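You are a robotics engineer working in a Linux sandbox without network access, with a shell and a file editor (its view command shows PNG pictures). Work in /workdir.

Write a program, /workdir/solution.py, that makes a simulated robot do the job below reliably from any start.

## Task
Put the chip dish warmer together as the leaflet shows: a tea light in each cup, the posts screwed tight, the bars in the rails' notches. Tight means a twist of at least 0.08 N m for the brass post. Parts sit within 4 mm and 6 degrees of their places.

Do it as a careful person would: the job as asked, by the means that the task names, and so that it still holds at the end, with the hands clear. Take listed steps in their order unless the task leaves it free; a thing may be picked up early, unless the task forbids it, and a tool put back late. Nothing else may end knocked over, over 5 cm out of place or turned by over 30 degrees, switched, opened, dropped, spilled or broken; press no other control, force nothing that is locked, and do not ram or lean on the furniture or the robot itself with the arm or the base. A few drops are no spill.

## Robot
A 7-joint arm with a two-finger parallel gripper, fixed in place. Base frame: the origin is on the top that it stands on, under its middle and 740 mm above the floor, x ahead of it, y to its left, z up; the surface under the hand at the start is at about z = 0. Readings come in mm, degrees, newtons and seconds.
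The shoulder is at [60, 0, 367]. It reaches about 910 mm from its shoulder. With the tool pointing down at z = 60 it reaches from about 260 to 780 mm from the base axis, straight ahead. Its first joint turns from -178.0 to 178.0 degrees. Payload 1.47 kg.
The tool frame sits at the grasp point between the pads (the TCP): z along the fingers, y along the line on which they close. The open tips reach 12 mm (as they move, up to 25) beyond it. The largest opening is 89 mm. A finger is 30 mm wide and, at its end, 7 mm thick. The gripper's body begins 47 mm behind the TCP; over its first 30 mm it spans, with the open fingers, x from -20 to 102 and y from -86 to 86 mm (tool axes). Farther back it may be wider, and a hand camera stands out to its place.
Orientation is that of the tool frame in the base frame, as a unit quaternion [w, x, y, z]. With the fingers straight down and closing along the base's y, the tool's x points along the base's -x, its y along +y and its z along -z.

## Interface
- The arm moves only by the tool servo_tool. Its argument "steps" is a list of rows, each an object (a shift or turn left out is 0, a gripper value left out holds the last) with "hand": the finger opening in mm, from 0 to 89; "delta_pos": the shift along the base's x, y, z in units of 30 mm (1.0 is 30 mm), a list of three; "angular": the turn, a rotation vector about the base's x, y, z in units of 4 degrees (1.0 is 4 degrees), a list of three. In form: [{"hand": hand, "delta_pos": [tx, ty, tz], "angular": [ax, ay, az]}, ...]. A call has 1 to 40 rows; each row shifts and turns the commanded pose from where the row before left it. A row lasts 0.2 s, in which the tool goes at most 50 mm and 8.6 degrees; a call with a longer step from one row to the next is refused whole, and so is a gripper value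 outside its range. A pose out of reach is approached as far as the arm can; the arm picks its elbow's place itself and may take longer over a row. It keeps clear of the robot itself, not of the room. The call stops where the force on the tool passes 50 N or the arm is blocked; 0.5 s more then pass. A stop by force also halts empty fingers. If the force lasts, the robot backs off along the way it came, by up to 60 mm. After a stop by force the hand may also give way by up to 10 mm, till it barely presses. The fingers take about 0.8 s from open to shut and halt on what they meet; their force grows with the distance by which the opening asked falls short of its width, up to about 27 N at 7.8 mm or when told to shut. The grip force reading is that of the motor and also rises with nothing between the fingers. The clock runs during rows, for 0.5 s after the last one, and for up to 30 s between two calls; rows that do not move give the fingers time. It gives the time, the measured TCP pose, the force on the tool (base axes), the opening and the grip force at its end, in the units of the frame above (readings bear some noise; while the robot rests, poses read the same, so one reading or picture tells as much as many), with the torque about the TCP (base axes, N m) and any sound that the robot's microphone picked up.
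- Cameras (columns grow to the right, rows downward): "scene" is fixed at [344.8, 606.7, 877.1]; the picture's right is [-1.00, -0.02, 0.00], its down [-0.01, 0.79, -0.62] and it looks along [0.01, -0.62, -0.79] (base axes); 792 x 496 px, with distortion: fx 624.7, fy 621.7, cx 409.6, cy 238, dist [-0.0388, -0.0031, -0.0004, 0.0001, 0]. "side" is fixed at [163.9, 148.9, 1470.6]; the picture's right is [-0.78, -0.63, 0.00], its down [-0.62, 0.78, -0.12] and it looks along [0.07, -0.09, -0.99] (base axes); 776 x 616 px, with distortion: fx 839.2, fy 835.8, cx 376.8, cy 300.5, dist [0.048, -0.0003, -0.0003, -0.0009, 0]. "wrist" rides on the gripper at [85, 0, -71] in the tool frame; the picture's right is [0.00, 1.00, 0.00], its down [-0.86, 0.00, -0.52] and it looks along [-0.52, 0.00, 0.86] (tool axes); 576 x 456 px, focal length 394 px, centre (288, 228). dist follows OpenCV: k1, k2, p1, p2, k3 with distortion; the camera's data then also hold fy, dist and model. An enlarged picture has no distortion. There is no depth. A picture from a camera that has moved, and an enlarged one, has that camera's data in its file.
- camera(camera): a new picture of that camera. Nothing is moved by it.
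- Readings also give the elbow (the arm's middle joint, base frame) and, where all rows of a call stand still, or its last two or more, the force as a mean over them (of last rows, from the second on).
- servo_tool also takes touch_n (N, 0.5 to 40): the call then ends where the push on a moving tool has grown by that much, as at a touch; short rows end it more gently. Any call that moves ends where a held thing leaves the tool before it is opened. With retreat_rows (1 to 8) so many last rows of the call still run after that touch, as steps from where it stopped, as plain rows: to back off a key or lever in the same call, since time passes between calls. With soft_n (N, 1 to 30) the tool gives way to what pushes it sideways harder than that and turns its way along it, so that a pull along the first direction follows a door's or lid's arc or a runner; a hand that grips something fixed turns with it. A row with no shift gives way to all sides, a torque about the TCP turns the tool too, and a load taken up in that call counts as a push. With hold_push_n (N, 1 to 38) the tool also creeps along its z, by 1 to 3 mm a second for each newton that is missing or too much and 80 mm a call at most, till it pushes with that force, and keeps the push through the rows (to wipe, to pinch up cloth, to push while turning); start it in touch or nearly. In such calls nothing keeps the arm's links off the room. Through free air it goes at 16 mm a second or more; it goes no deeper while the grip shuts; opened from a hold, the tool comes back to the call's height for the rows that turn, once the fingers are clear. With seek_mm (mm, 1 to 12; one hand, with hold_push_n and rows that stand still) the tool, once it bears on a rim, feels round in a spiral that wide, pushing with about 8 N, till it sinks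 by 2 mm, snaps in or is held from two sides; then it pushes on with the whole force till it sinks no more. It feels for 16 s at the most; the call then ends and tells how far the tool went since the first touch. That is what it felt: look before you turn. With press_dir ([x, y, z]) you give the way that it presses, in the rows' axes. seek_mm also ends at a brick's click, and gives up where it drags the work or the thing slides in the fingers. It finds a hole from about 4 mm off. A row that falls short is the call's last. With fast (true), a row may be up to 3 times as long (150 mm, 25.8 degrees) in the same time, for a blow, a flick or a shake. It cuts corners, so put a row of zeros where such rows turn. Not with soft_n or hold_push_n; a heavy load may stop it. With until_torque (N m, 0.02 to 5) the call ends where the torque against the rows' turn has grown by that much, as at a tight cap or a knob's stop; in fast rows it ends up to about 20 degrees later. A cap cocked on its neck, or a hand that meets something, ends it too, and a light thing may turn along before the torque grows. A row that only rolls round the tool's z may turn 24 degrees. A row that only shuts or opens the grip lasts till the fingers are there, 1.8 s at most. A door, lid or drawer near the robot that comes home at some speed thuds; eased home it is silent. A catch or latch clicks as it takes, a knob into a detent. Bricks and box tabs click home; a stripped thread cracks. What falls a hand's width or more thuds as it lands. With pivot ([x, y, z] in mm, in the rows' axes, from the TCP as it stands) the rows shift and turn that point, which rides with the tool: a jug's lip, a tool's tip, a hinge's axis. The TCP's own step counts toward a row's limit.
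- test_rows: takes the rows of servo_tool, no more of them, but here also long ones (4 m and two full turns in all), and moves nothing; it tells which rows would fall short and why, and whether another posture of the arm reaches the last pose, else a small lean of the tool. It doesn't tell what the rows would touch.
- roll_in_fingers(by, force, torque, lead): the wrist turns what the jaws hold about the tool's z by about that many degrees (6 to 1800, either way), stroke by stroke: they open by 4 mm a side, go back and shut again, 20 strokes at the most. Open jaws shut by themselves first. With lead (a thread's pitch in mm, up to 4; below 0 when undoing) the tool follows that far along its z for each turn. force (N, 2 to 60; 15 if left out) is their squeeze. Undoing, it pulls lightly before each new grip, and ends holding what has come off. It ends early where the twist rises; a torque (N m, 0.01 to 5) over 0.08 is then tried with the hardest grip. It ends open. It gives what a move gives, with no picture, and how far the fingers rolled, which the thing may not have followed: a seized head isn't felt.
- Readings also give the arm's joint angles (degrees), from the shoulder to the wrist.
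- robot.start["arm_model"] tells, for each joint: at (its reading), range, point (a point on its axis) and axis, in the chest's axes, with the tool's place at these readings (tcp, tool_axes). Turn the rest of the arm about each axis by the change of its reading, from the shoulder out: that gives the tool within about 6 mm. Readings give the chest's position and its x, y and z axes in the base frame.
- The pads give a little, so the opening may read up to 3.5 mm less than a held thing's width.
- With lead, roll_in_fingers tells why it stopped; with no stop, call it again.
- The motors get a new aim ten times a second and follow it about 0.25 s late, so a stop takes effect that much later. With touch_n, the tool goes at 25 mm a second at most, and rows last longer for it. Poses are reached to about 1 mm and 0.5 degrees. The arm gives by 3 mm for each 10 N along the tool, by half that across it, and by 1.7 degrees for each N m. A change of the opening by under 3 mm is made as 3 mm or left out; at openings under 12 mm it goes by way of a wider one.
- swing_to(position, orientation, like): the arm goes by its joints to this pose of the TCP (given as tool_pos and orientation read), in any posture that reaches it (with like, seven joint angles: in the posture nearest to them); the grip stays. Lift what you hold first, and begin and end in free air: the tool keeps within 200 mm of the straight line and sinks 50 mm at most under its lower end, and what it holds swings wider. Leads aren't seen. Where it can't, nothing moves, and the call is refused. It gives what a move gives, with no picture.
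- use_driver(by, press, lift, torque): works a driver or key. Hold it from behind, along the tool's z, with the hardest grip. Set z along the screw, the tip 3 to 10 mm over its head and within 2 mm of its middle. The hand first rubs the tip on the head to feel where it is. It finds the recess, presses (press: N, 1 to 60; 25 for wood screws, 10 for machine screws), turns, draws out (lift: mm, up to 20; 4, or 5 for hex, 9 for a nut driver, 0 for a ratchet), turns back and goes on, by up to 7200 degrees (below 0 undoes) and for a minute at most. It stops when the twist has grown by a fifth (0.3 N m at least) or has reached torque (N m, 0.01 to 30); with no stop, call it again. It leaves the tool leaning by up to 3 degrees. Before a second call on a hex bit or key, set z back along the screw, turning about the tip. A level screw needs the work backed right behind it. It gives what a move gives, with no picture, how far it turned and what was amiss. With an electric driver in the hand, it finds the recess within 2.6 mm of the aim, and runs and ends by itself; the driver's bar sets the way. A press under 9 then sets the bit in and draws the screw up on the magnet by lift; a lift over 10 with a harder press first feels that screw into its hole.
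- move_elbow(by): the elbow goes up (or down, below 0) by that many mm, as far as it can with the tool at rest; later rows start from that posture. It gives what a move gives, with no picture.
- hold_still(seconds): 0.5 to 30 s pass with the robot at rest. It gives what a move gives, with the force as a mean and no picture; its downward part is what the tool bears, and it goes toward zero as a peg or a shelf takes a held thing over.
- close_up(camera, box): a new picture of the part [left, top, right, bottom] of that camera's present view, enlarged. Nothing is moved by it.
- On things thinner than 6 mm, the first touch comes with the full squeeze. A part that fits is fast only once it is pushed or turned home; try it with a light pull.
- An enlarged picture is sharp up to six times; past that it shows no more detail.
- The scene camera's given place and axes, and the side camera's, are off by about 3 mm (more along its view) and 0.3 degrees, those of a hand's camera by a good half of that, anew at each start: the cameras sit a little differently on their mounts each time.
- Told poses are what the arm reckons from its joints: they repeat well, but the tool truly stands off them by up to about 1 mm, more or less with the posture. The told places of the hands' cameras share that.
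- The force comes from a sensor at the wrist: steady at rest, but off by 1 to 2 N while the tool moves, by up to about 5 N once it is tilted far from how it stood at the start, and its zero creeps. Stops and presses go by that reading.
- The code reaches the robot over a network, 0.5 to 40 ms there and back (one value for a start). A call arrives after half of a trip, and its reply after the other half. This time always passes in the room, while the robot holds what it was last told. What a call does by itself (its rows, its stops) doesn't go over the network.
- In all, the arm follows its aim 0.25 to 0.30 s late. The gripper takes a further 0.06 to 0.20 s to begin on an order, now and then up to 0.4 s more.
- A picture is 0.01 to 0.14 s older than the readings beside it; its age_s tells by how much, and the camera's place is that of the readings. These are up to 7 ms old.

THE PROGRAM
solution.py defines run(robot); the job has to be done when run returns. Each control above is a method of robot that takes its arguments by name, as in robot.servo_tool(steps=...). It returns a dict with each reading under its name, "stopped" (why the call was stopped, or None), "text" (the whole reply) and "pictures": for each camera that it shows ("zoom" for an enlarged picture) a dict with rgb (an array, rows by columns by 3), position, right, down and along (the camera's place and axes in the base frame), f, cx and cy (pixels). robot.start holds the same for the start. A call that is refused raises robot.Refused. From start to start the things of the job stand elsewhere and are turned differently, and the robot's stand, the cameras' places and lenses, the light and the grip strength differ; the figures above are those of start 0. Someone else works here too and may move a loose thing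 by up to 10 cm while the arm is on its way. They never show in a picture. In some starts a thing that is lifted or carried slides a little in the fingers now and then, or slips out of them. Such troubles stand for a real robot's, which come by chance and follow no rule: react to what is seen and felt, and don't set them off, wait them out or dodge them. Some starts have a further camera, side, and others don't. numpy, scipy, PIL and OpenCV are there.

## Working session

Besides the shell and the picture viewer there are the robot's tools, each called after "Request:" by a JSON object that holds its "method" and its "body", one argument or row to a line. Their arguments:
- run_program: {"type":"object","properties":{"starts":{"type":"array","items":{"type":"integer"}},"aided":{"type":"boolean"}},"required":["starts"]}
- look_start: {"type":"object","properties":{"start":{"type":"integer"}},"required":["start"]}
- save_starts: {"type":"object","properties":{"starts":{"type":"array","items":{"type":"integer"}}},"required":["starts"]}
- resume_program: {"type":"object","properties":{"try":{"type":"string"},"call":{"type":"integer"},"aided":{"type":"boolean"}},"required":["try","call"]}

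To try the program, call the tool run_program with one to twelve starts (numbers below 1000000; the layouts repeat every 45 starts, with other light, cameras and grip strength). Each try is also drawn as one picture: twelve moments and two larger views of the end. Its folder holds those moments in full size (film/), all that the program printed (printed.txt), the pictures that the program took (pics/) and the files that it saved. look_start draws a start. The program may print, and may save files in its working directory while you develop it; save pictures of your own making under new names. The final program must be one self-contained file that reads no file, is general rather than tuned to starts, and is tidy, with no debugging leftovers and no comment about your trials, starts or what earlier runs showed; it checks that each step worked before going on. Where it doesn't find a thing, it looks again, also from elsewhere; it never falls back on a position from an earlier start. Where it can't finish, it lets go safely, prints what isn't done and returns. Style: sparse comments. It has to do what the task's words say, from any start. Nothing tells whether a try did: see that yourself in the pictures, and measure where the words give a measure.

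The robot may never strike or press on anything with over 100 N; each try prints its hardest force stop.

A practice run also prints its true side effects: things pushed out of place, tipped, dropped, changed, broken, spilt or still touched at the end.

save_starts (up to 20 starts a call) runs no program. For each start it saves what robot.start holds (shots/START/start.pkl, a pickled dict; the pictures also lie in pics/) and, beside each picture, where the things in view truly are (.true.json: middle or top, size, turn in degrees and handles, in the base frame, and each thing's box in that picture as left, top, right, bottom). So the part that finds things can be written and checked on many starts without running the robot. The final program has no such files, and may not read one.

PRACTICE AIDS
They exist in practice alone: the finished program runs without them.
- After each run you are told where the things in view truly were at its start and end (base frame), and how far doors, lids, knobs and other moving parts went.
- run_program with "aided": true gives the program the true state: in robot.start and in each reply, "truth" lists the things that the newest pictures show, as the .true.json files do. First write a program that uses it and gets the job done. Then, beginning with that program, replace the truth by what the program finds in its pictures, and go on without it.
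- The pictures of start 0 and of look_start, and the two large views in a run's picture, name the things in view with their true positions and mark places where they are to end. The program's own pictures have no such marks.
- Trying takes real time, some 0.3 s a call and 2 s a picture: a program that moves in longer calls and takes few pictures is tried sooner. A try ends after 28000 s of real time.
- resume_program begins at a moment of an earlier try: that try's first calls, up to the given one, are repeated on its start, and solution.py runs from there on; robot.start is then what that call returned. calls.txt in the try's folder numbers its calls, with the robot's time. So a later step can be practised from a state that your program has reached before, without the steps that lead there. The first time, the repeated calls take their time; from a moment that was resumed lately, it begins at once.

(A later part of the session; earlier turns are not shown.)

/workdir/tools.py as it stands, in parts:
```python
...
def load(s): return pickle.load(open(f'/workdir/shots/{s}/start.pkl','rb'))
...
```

View /workdir/v/a.png

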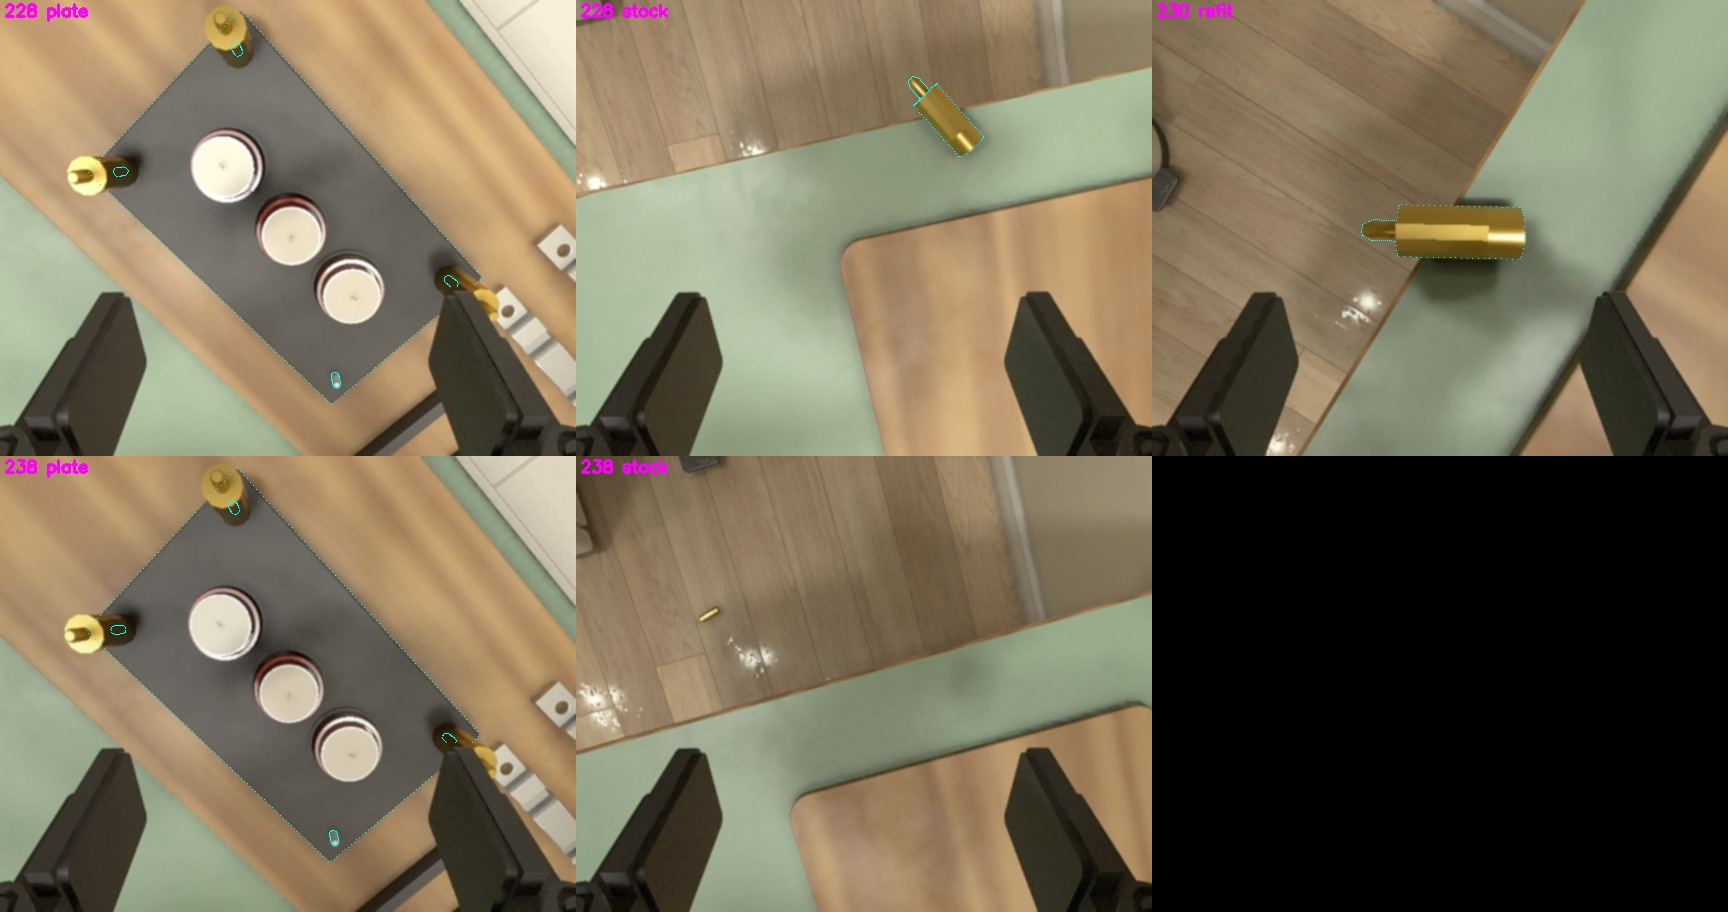

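```bash
cd /workdir && python3 -c "
import pickle,glob
for f in sorted(glob.glob('runs/039_start70/view*.pkl'))[:22]:
    d=pickle.load(open(f,'rb')); print(d['call'],d['tool'][0].round(),[(t['centre'],t['yaw'],t['tilt']) for t in d['truth'] if t['name']=='brass post' and t['centre'][0]>700])
"; grep -v stock runs/039_start70/printed.txt | head -48 | cut -c1-150; ls runs/039_start70/film; grep -v stock runs/039_start64/printed.txt | awk '/#(4[6-9]|[5-9][0-9]) /||/Trying/' | cut -c1-170
```

```text
3 [ 585. -122.  249.] [([750.0, -135.0, 14.0], -52.0, 102)]
5 [ 604. -330.  248.] [([750.0, -135.0, 14.0], -52.0, 102)]
7 [ 328. -272.  248.] [([750.0, -135.0, 14.0], -52.0, 102)]
9 [  40. -326.  249.] [([750.0, -135.0, 14.0], -52.0, 102)]
11 [  30. -256.  231.] [([750.0, -135.0, 14.0], -52.0, 102)]
15 [ 498. -273.   82.] [([750.0, -135.0, 14.0], -52.0, 102)]
21 [ 259. -251.   81.] [([750.0, -135.0, 14.0], -52.0, 102)]
28 [ 259. -250.   96.] [([750.0, -135.0, 14.0], -52.0, 101)]
30 [ 240. -386.   83.] [([750.0, -135.0, 14.0], -52.0, 101)]
34 [ 319. -250.   81.] [([750.0, -135.0, 14.0], -52.0, 101)]
41 [ 319. -250.   96.] [([750.0, -135.0, 14.0], -53.0, 101)]
43 [ 647. -376.   83.] [([750.0, -135.0, 14.0], -53.0, 101)]
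47 [ 377. -249.   84.] [([750.0, -135.0, 14.0], -53.0, 101)]
51 [ 365. -241.   97.] [([799.0, -218.0, 11.0], 125.0, 91)]
53 [ 597. -240.   90.] [([799.0, -218.0, 11.0], 125.0, 91)]
57 [ 259. -250.   99.] [([799.0, -218.0, 11.0], 125.0, 91)]
62 [ 259. -251.  107.] [([799.0, -218.0, 11.0], 125.0, 91)]
64 [ 669. -230.   91.] [([799.0, -218.0, 11.0], 125.0, 91)]
68 [ 318. -248.  102.] [([799.0, -218.0, 11.0], 125.0, 91)]
75 [ 313. -244.  110.] [([799.0, -218.0, 11.0], 125.0, 91)]
77 [ 658. -309.   90.] [([799.0, -218.0, 11.0], 125.0, 91)]
82 [ 378. -248.  103.] [([799.0, -218.0, 11.0], 125.0, 91)]
  #11 plate [-0.4  5.3 -0.2] 0.13 s0.43 f0.99
-- #11 t=16 survey
-- #11 t=16 slide_plate
  #14 elbow 583->513 [-48.  34.  16. 117. -17.  32.   9.] [-85.  55.  58. 113. -62.  52.  37.]
  #15 refit cup e[-0.4 -0.3 -0.1] tilt 0/0 s0.48 f0.70
  #17 picked cup at [ 499. -273.   17.] lean -0 twist 2 w 46.4 Fz -0.1
  #20 elbow 604->519 [-130.   32.   66.  153.  -68.   32.   45.] [-142.   56.   76.  151.  -83.   55.   51.]
  #21 load cup shift [-0.3 -0.1 -0. ] [ 0.  -0.1  0. ] e[-0.4  0.   0. ] tilt 0/1 w 46.4 s0.53 f0.99
  #21 plate [0.1 0.6 0. ] 0.05 s0.51 f0.99
  #26 above 0.8 F [0.3 0.5 0.3] J [-138.   59.   69.  150.  -89.   53.   54.]
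  #28 seated cup True 0.54 [-0.5 -0.4 -0.2] [ 0.9  0.8 -0.1] e[ 0.7  0.7 -0.2] tilt 0/0
-- #28 t=61 insert
  #30 refit cup e[-0.4 -0.2 -0.1] tilt 0/0 s0.51 f0.91
  #32 picked cup at [ 241. -386.   17.] lean 0 twist 5 w 46.1 Fz -0.3
  #34 load cup shift [-0.4 -0.   0.1] [ 0. -0. -0.] e[-0.   0.4 -0.8] tilt 0/0 w 46.1 s0.54 f0.99
  #34 plate [-0.6 -0.2  0. ] -0.08 s0.50 f0.99
  #39 above 0.1 F [0.3 0.3 0.9] J [-124.   61.   69.  142.  -87.   55.   57.]
  #41 seated cup True 0.55 [-0.3  0.5 -0.2] [-0.1  0.3 -0. ] e[ 0.1 -0.3 -0.2] tilt 0/0
-- #41 t=77 insert
  #43 refit cup e[-0.4 -0.8 -0. ] tilt 0/0 s0.54 f0.97
  #45 picked cup at [ 661. -384.   17.] lean 20 twist 3 w 46.1 Fz -0.3
  #47 load cup shift [-0.   0.1  0. ] [-0. -0. -0.] e[-0.2  0.2 -0.1] tilt 0/0 w 46.1 s0.48 f0.98
  #47 plate [ 0.5  0.2 -0. ] 0.07 s0.45 f0.99
  #49 above 0.6 F [0.5 0.3 0.8] J [-120.   61.   64.  144. -115.   40.   66.]
  #51 seated cup True 0.48 [-0.1  0.2  0. ] [ 0.7  0.6 -0.2] e[-0.4 -1.  -0.2] tilt 0/0
-- #51 t=92 insert
  #53 refit tea light e[ 0.2 -1.2  1. ] tilt 1/0 s0.73 f1.00
  #55 picked tea light at [ 597. -241.   21.] lean -1 twist -6 w 38.0 Fz -0.6
  #57 load tea light shift [0.2 0.1 0.2] [-0.   0.2 -0. ] e[ 0.3 -0.6  0.9] tilt 0/1 w 38.0 s0.41 f0.42
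  #57 plate [ 0.6  0.1 -0. ] -0.02 s0.54 f0.99
  #60 above -1.4 F [0.4 0.4 2.4] J [-136.   51.   70.  150.  -83.   48.   64.]
  #62 seated tea light True 0.61 [-0.2  0.2  0.9] [ 0.4 -0.2  0.1] e[ 0.1 -0.2 -0.8] tilt 0/0
-- #62 t=109 insert
  #64 refit tea light e[ 0.5 -0.6  1.3] tilt 1/0 s0.64 f0.98
  #66 picked tea light at [ 678. -233.   21.] lean 9 twist 6 w 37.7 Fz -0.4
  #68 load tea light shift [0.3 0.  0.7] [-0.   2.3  0. ] e[ 0.6 -0.3  0.9] tilt 2/1 w 37.7 s0.27 f0.15
  #68 plate [-0.5 -0.  -0. ] -0.0 s0.51 f0.99
  #73 above -0.9 F [0.  0.2 1.8] J [-127.   52.   68.  148.  -93.   44.   63.]
  #75 seated tea light True 0.76 [-1.2  0.2  1.4] [-0.7  0.1  0. ] e[ 1.7 -1.1 -0.8] tilt 0/0
-- #75 t=127 insert
  #77 refit tea light e[-0.1 -0.9 -0.4] tilt 0/0 s0.62 f0.77
  #80 picked tea light at [ 673. -318.   20.] lean 20 twist -3 w 37.7 Fz -0.4
  #82 load tea light shift [ 0.  -0.  -0.1] [-0. -0. -0.] e[ 0.4  0.2 -0.2] tilt 0/0 w 37.7 s0.31 f0.11
  #82 plate [-0.1 -0.2 -0. ] 0.01 s0.45 f0.99
  #87 above -1.3 F [ 0.3  0.1 -0.2] J [-115.   52.   64.  145. -112.   39.   84.]
  #89 seated tea light True 0.76 [0.5 1.  2.2] [ 0.8  0.7 -0.2] e[-0.4 -1.1 -0.9] tilt 0/0
-- #89 t=146 insert
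  #91 refit post e[ 0.4 -1.1 -0.4] tilt 90/90 s0.46 f0.86
00_0s.png
01_42s.png
02_67s.png
03_104s.png
04_135s.png
05_170s.png
06_215s.png
07_271s.png
08_345s.png
09_485s.png
10_603s.png
11_737s.png
  #46 above 1.1 F [0.2 0.1 0.6] J [  56.  -60. -109.  160.  -97.   56.   13.]
  #48 seated cup True 0.54 [ 0.6 -0.8  0.2] [0.3 0.4 0.1] e[-0.8 -0.1 -0.2] tilt 0/0
-- #48 t=96 insert
  #50 refit cup e[-0.4 -0.2 -0.1] tilt 0/0 s0.46 f0.65
  #52 picked cup at [600. 102.  17.] lean -0 twist 5 w 45.2 Fz -0.2
  #53 servo_tool stopped: stopped in row 4: the held thing left the tool; the commanded pose is now the measured one [0.2, 0.3, -0.1]
Trying again: stopped in row 4: the held thing left the tool; the commanded pose is now the measured one.
  #59 plate [ 0.4 -0.7 -0.1] -0.01 s0.41 f0.98
-- #59 t=112 recover
  #61 refit cup e[-0.2 -0.4 -0.1] tilt 0/0 s0.46 f0.66
  #63 picked cup at [566.  61.  17.] lean -0 twist 8 w 46.0 Fz -0.3
  #65 load cup shift [-0.3 -0.  -0.1] [ 0.  -0.1  0. ] e[-0.9 -1.2 -0.4] tilt 0/0 w 46.0 s0.50 f0.98
  #65 plate [ 0.1  0.6 -0. ] 0.06 s0.47 f0.98
  #68 above 1.5 F [-0.3 -0.1 -0.1] J [  70.  -63. -108.  159.  -96.   58.   12.]
  #70 seated cup True 0.56 [ 0.5 -0.4  0.2] [0.1 0.5 0. ] e[-1.3 -0.6 -0.4] tilt 0/0
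-- #70 t=129 insert
  #72 refit tea light e[1.5 0.4 1.1] tilt 1/0 s0.76 f1.00
Trying again: the grip missed the tea light.
  #80 plate [ 0.3 -0.5 -0.1] 0.05 s0.42 f0.98
-- #80 t=143 recover
  #82 refit tea light e[ 1.3 -0.2  1.1] tilt 1/0 s0.76 f1.00
  #84 picked tea light at [424. 201.  21.] lean -1 twist 1 w 37.8 Fz 0.1
  #86 load tea light shift [ 0.2 -0.   0.2] [0.  0.2 0. ] e[ 0.8 -0.7  2. ] tilt 0/1 w 37.8 s0.53 f0.91
  #86 plate [-0.2  0.1  0. ] -0.13 s0.44 f0.99
  #88 above -0.6 F [-0.2 -0.3  0.8] J [  45.  -55. -106.  159.  -91.   52.   59.]
  #90 seated tea light True 0.57 [0.9 0.5 1.7] [ 0.3 -0.3  0. ] e[ 0.7 -1.7 -0.9] tilt 0/0
-- #90 t=161 insert
  #92 refit tea light e[ 0.4 -0.2  0.8] tilt 1/0 s0.73 f0.99
  #94 picked tea light at [467.  85.  21.] lean -1 twist -12 w 37.4 Fz -0.1
  #96 load tea light shift [0.9 0.1 0.3] [0.  0.2 0. ] e[ 0.4 -0.3  1.2] tilt 0/1 w 37.4 s0.58 f0.80
  #96 plate [ 0.1 -0.3  0.1] -0.02 s0.43 f0.99
```

```bash
cd /workdir && ls && wc -l src/*.py && cat tools.py && cat res.py
```

```text
base_exp.py
dev_a.py
dev_b.py
dev_c.py
dev_d.py
dev_e.py
dev_f.py
dev_g.py
dev_hook.py
dev_survey.py
mock.py
off.py
pics
plates.pkl
res.py
runs
shots
solution.py
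src
start0
t1.py
t10.py
t11.py
t12.py
t13.py
t14.py
t15.py
t16.py
t17.py
t2.py
t20.py
t21.py
t22.py
t3.py
t4.py
t5.py
t6.py
t7.py
t8.py
t8b.py
t9.py
tools.py
v
  113 src/a_geom.py
   64 src/b_shapes.py
   66 src/c_parts.py
  242 src/d_vision.py
   95 src/e_room.py
  129 src/f_arm.py
  105 src/g_find.py
  197 src/h_plan.py
  221 src/i_handle.py
  298 src/j_job.py
 1530 total
import pickle, json, numpy as np, cv2
def load(s): return pickle.load(open(f'/workdir/shots/{s}/start.pkl','rb'))
def sheet(ims, cols, path, size=None):
    if size: ims=[cv2.resize(i,size,interpolation=cv2.INTER_AREA) for i in ims]
    h=max(i.shape[0] for i in ims); w=max(i.shape[1] for i in ims)
    rows=(len(ims)+cols-1)//cols
    out=np.zeros((rows*h,cols*w,3),np.uint8)
    for k,i in enumerate(ims):
        out[k//cols*h:k//cols*h+i.shape[0],k%cols*w:k%cols*w+i.shape[1]]=i
    cv2.imwrite(path,out[:,:,::-1])
def truth(s):
    T={}
    for c in ('scene','side','wrist'):
        for t in json.load(open(f'/workdir/shots/{s}/pics/000_{c}.true.json'))['things']:
            T[(t['name'],tuple(t['centre']))]=t
    return list(T.values())
def proj(p,P):
    d=np.asarray(P,float)-p['position']; z=d@p['along']; x=d@p['right']/z; y=d@p['down']/z
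    if 'dist' in p:
        k1,k2,p1,p2,k3=p['dist']; r=x*x+y*y; g=1+r*(k1+r*(k2+r*k3))
        x,y=x*g+2*p1*x*y+p2*(r+2*x*x), y*g+p1*(r+2*y*y)+2*p2*x*y
    return np.stack([p['f']*x+p['cx'],p.get('fy',p['f'])*y+p['cy']],-1)
def ortho(p,x0,x1,y0,y1,z,res):
    X,Y=np.meshgrid(np.arange(x0,x1,res),np.arange(y1,y0,-res))
    uv=proj(p,np.stack([X,Y,X*0+z],-1)).astype(np.float32)
    return cv2.remap(p['rgb'],uv[...,0],uv[...,1],cv2.INTER_LINEAR)
def loadpic(f):
    p={k:(np.array(v) if isinstance(v,list) else v) for k,v in json.load(open(f[:-4]+'.json')).items()}
    p['rgb']=cv2.imread(f)[:,:,::-1].copy(); return p
def ortho2(p,o,yaw,u0,u1,v0,v1,z,res,grid=10):
    U,V=np.meshgrid(np.arange(u0,u1,res),np.arange(v1,v0,-res)); c,s=np.cos(np.radians(yaw)),np.sin(np.radians(yaw))
    uv=proj(p,np.stack([o[0]+c*U-s*V,o[1]+s*U+c*V,U*0+z],-1)).astype(np.float32)
    im=cv2.remap(p['rgb'],uv[...,0],uv[...,1],cv2.INTER_LINEAR)
    if grid:
        for u in range(int(np.ceil(u0/grid))*grid,int(u1),grid):
            x=int(round((u-u0)/res)); cv2.line(im,(x,0),(x,8),(0,255,255),1)
            if u%(grid*2)==0: cv2.putText(im,str(u),(x-8,20),0,.35,(0,255,255),1)
        for v in range(int(np.ceil(v0/grid))*grid,int(v1),grid):
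            y=int(round((v1-v)/res)); cv2.line(im,(0,y),(8,y),(0,255,255),1)
            if v%(grid*2)==0: cv2.putText(im,str(v),(10,y+4),0,.35,(0,255,255),1)
    return im
def ray(p,u,v):
    d=p['along']+p['right']*(u-p['cx'])/p['f']+p['down']*(v-p['cy'])/p.get('fy',p['f']); return d/np.linalg.norm(d)
def tri(obs):
    A=np.zeros((3,3));b=np.zeros(3)
    for p,u,v in obs:
        d=ray(p,u,v); M=np.eye(3)-np.outer(d,d); A+=M; b+=M@p['position']
    return np.linalg.solve(A,b)
def onz(p,u,v,z):
    d=ray(p,u,v); return p['position']+d*(z-p['position'][2])/d[2]
def source(*names):
    import glob
    return ''.join(open(f).read() for f in sorted(glob.glob('/workdir/src/*.py')) if not names or f.split('/')[-1][0] in names)
def draw(G,im,view,shape,pose,col=(0,255,255),k=2,step=1.5):
    sp,n,o=G['outline'](shape,pose,view,step)
    for u,v in view.project(sp): cv2.circle(im,(int(((u+.5)*k-.5)*8),int(((v+.5)*k-.5)*8)),4,col,-1,cv2.LINE_AA,3)
def big(p,k=2,g=.7): return cv2.resize((255*(p['rgb']/255.)**g).astype(np.uint8),None,fx=k,fy=k,interpolation=cv2.INTER_CUBIC)
def build(*extra):
    open('/workdir/solution.py','w').write(source()+''.join(open('/workdir/'+e).read() for e in extra))
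def sub(f,*pairs):
    f='/workdir/src/'+[x for x in __import__('os').listdir('/workdir/src') if x[0]==f][0] if len(f)==1 else f
    s=open(f).read()
    for a,b in zip(pairs[::2],pairs[1::2]):
        assert s.count(a)==1,(f,a,s.count(a))
        s=s.replace(a,b)
    open(f,'w').write(s)
def resume(run,call,*extra):
    st=pickle.load(open(f'/workdir/runs/{run}/state{call}.pkl','rb'))
    open('/workdir/solution.py','w').write(source()+f'\nSTATE={st!r}\nCALL0={call}\n'+''.join(open('/workdir/'+e).read() for e in ('dev_hook.py',)+extra))
def shots(run,pick=None,cols=4,size=(480,380)):
    import glob
    fs=sorted(glob.glob(f'/workdir/runs/{run}/o[0-9]*.jpg'))
    if pick: fs=[f for f in fs if pick(int(f.split('/')[-1][1:5]))]
    sheet([cv2.imread(f)[:,:,::-1] for f in fs],cols,'/workdir/v/a.png',size); return len(fs)
import sys,glob,re
for pat in sys.argv[1:]:
  for d in sorted(glob.glob(f'runs/{pat}*')):
    print('==',d)
    for l in open(d+'/printed.txt'):
        l=l.rstrip()
        m=re.search(r'e\[\s*(\S+)\s+(\S+)\s+(\S+?)\s*\]',l)
        big=m and max(abs(float(x)) for x in m.groups())>2.2
        a=re.search(r'above (\S+)',l)
        sh=re.search(r'shift \[\s*(\S+)\s+(\S+)\s+(\S+?)\s*\]',l)
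        pl=re.search(r'plate \[\s*(\S+)\s+(\S+)',l)
        sc=re.search(r' s(0\.\d+)|True (0\.\d+)',l)
        if (big or any(k in l for k in ('Trying','Stopping','stopped','UNWIND','False','NO WAY','SOUND','ssembled','nstalled','cpu','Error','line ','stock','screwed','survey','slide','RESYNC','REFUSED','REACH','dragged')) or a and abs(float(a[1]))>2 
            or sh and max(abs(float(x)) for x in sh.groups())>2.5 or pl and max(abs(float(x)) for x in pl.groups())>2.5 or sc and float(sc[1] or sc[2])<0.24): print(l[:230])
```

```bash
cd /workdir && cat src/a_geom.py src/b_shapes.py src/c_parts.py
```

```text
"""Puts the chip dish warmer together: cups, tea lights, posts, rails, bars.

Parts are found and measured with the wrist camera by fitting their outlines to the pictures.
Lengths are in mm and angles in degrees, in the base frame unless said otherwise.
"""
import collections
import contextlib
import copy
import functools
import itertools
import math

import cv2
import numpy as np
from scipy.spatial.transform import Rotation

X, Y, Z = np.eye(3)
TABLE_TOP, BOARD_TOP, PLATE_TOP = 0.0, 10.0, 24.0
SHOULDER = np.array([60.0, 0.0, 367.0])


class Setback(Exception):
    """A step did not work; another go may."""


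# ---------------------------------------------------------------- geometry

def first(entry):
    return entry[0]


def unit(v):
    return v / np.maximum(np.linalg.norm(v, axis=-1, keepdims=True), 1e-9)


def wrap(degrees, period=360.0):
    return (degrees + period / 2) % period - period / 2


def turn(axis, degrees=1.0):
    return cv2.Rodrigues(math.radians(degrees) * np.asarray(axis, float))[0]


def turn_vector(R):
    return np.degrees(Rotation.from_matrix(R).as_rotvec())


def angle_between(a, b):
    return math.degrees(math.atan2(np.linalg.norm(np.cross(a, b)), np.dot(a, b)))


def turn_between(a, b):
    return turn(unit(np.cross(a, b)), angle_between(a, b))


def heading(v):
    return math.degrees(math.atan2(v[1], v[0]))


def across(v):
    return math.hypot(v[0], v[1])


class Pose:
    def __init__(self, p=(0, 0, 0), R=np.eye(3)):
        self.p, self.R = np.array(p, float), np.array(R, float)

    def __mul__(self, other):
        return Pose(self(other.p), self.R @ other.R)

    def __call__(self, points):
        return np.asarray(points, float) @ self.R.T + self.p

    def local(self, points):
        return (np.asarray(points, float) - self.p) @ self.R

    def inv(self):
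        return Pose(-self.p @ self.R, self.R.T)

    def shifted(self, by):
        return Pose(self.p + by, self.R)

    def at_height(self, z):
        return Pose((*self.p[:2], z), self.R)

    def turned(self, axis, degrees):
        return Pose(self.p, turn(axis, degrees) @ self.R)

    def near(self, other, mm, degrees):
        return (np.linalg.norm(self.p - other.p) <= mm
                and np.linalg.norm(turn_vector(self.R @ other.R.T)) <= degrees)


def flat(x, y, z, yaw=0.0):
    return Pose((x, y, z), turn(Z, yaw))


def facing(yaw, lean=0.0):
    """The tool pointing down with its camera toward `yaw`; a positive lean raises the camera's side."""
    return turn(Z, yaw) @ turn(X, 180) @ turn(Y, lean)


def yaw_of(R):
    return math.degrees(math.atan2(R[1, 0] + R[0, 1], R[0, 0] - R[1, 1]))


def tangent(point):
    return unit(np.cross(Z, point - SHOULDER))


def twist_of(tool):
    """How far the camera is turned from pointing away from the robot."""
    return wrap(yaw_of(tool.R) - heading(tool.p - SHOULDER))


# ---------------------------------------------------------------- shapes

def circle(radius, z, x=0.0, y=0.0, n=32):
    a = np.linspace(0, 2 * np.pi, n, endpoint=False)
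    return np.stack([x + radius * np.cos(a), y + radius * np.sin(a), np.full(n, float(z))], 1)


def rectangle(x0, x1, y0, y1, z):
    return np.array([(x0, y0, z), (x1, y0, z), (x1, y1, z), (x0, y1, z)], float)


class Box:
    def __init__(self, x0, x1, y0, y1, z0, z1):
        self.low, self.high = np.array([x0, y0, z0], float), np.array([x1, y1, z1], float)
        self.corners = np.vstack([rectangle(x0, x1, y0, y1, z) for z in (z0, z1)])

    def distance(self, points):
        q = np.maximum(self.low - points, points - self.high).T
        x, y, z = np.maximum(q, 0)
        return np.sqrt(x * x + y * y + z * z) + np.minimum(np.maximum(np.maximum(q[0], q[1]), q[2]), 0)

    def skin(self, step):
        axes = [np.linspace(a, b, int((b - a) / step) + 2) for a, b in zip(self.low, self.high)]
        grid = np.stack(np.meshgrid(*axes), -1).reshape(-1, 3)
        return grid[self.distance(grid) > -1e-6]


class Cylinder:
    def __init__(self, radius, z0, z1, x=0.0, y=0.0, chamfer=0.0, taper=0.0):
        self.radius, self.z0, self.z1, self.x, self.y = radius, z0, z1, x, y
        rings = [(radius, z0), (radius, z1 - taper)] + [(radius - chamfer, z1)] * (taper > 0)
        self.corners = np.vstack([circle(r, z, x, y) for r, z in rings])

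    def distance(self, points):
        side = np.hypot(points[..., 0] - self.x, points[..., 1] - self.y) - self.radius
        end = np.maximum(self.z0 - points[..., 2], points[..., 2] - self.z1)
        return np.hypot(np.maximum(side, 0), np.maximum(end, 0)) + np.minimum(np.maximum(side, end), 0)

    def skin(self, step):
        heights = np.linspace(self.z0, self.z1, int((self.z1 - self.z0) / step) + 2)
        n = max(8, int(2 * np.pi * self.radius / step))
        return np.vstack([circle(self.radius, z, self.x, self.y, n) for z in heights])


class Shape:
    """Convex solids, the hulls that make up the coloured outline, and marks that show from above or from under it.
    Of a hollow shape's marks, the later ones show only through the first."""

    def __init__(self, name, colour, solids, hulls=None, marks=(), under=(), hollow=False):
        self.name, self.colour, self.solids = name, colour, solids
        self.marks, self.under, self.hollow = marks, under, hollow
        self.hulls = [s.corners for s in solids] if hulls is None else hulls
        self.corners = np.vstack([s.corners for s in solids])
        self.radius = np.linalg.norm(self.corners, axis=1).max()
        self.bounds = Box(*np.stack([self.corners.min(0), self.corners.max(0)], 1).ravel())

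    def distance(self, points):
        return np.min([s.distance(points) for s in self.solids], axis=0)

    def skin(self):
        return np.vstack([s.skin(7) for s in self.solids])


NOTCHES = (-75.0, -25.0, 25.0, 75.0)
RINGS = (-60.0, 0.0, 60.0)
STUD_X, STUD_Y, STUD_HEIGHT = 108.0, 56.0, 12.0
STUDS = [(i * STUD_X, j * STUD_Y) for i in (1, -1) for j in (-1, 1)]
TEETH = [(-19.2, 19.2), (-69.2, -30.8), (30.8, 69.2), (-98, -80.8), (80.8, 98)]
GAPS = [(-125, -98), (98, 125)] + [(x - 5.8, x + 5.8) for x in NOTCHES]

CUP = Shape("cup", "red", [Cylinder(23, -7, 7)], marks=[circle(20, 5.6), circle(19.9, -3.2)], hollow=True)
LIGHT = Shape("tea light", "pale", [Cylinder(19, -9.5, 9.5)], hulls=[circle(18.9, 9.5)])
PIN = Cylinder(4.3, 17.5, 32.5, chamfer=1.9, taper=4)
POST = Shape("post", "brass", [Cylinder(10.8, -32.5, 17.5), PIN],
             marks=[circle(10.8, 17.5), PIN.corners], under=[circle(10.8, -32.5), circle(3.3, -32.5)])
RAIL = Shape("rail", "pale", [Box(a, b, -11, 11, -8, 8) for a, b in TEETH] + [Box(-125, 125, -11, 11, -8, 0)],
             hulls=[rectangle(a + 1.3, b - 1.3, -11, 11, 8) for a, b in TEETH]
             + [rectangle(a, b, -11, 11, 0) for a, b in GAPS],
             marks=[circle(5, 0, x) for x in (-STUD_X, STUD_X)])
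BAR = Shape("bar", "dark", [Box(-69, 69, -4.9, 4.9, -7.7, 7.7)]
            + [Box(x - 3.9, x + 3.9, -8.9, 8.9, -7.7, 7.7) for x in (-73, 73)])
STUD = Shape("stud", "pale", [Cylinder(2.9, 0, STUD_HEIGHT, chamfer=0.9, taper=1.8)], marks=[circle(2, STUD_HEIGHT)])
PLATE = Shape("plate", "dark",
              [Box(-125, 125, -75, 75, -14, 0)] + [Cylinder(3, 0, STUD_HEIGHT, x, y) for x, y in STUDS],
              hulls=[Box(-125, 125, -75, 75, -11, 0).corners], marks=[STUD.corners + (x, y, 0) for x, y in STUDS])
PLATE_FACE = Shape("plate", "dark", PLATE.solids, hulls=[rectangle(-125.1, 125.1, -75.1, 75.1, -1.2)], marks=PLATE.marks)

# The board and what stands behind it are given in the frame of the plate as it is first seen.
BOARD = Shape("board", "wood", [Box(-400, 400, -170, 130, -BOARD_TOP, 0)])
LEAFLET = Shape("leaflet", None, [Box(-212, 212, -8, 0, 0, 305)])
LEAFLET_PLACE = Pose((0, -193, -BOARD_TOP), turn(X, 30))
WALL = Shape("wall", None, [Box(-2000, 2000, -500, -400, -50, 1500)])
STAND = Shape("stand", None, [Box(-130, 135, -130, 205, 70, 95), Cylinder(116, 0, 70),
                              Cylinder(64, 95, 110, 60), Cylinder(55, 95, 300, 60)])


def tip_depth(width):
    """How far the finger tips reach beyond the TCP; the fingers swing on 55 mm links."""
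    return math.sqrt(55.0 ** 2 - (width / 2 - 9) ** 2) - 30.1


def mirrored(x, y0, y1, z0, z1):
    return [Box(-x, x, y0, y1, z0, z1), Box(-x, x, -y1, -y0, z0, z1)]


@functools.lru_cache(None)
def fingers(width):
    y, tip = width / 2, tip_depth(width)
    return Shape("fingers", None, mirrored(15, y, y + 7.5, tip - 17, tip) + mirrored(15, y, y + 13, tip - 34, tip - 17)
                 + mirrored(17, y, y + 22, tip - 52, tip - 34))


@functools.lru_cache(None)
def hand_skin(width):
    """Points on the hand and the wrist, each with the room that it needs."""
    knuckle = 54 + 0.36 * width
    body = (mirrored(20, 30, knuckle, -78, -38) + mirrored(18, width / 2 + 10, knuckle - 12, -40, -28)
            + [Box(-20, 20, -50, 50, -77, -47), Box(-38, 38, -50, 50, -150, -77), Box(-65, -20, -18, 18, -135, -77),
               Box(66, 104, -16, 16, -102, -56), Cylinder(55, -300, -150)])
    near, far = fingers(width).skin, np.vstack([s.skin(18) for s in body])
    return np.vstack([near, far]), np.repeat([1.0, 7.0], [len(near), len(far)])


# The open fingers as the wrist camera sees them; they tell how that camera sits on its mount.
OPEN_TIPS = Shape("finger tips", "dark", [Box(-15, 15, -52, 52, -30, 12)], hulls=[
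    np.array([(i * x, side * y, z) for x, y, tip in ((13.5, 44.1, 9.95), (14.5, 46.8, 11.3), (14.5, 52.4, 11.3))
              for i in (-1, 1) for z in (-30, tip)]) for side in (-1, 1)])
```

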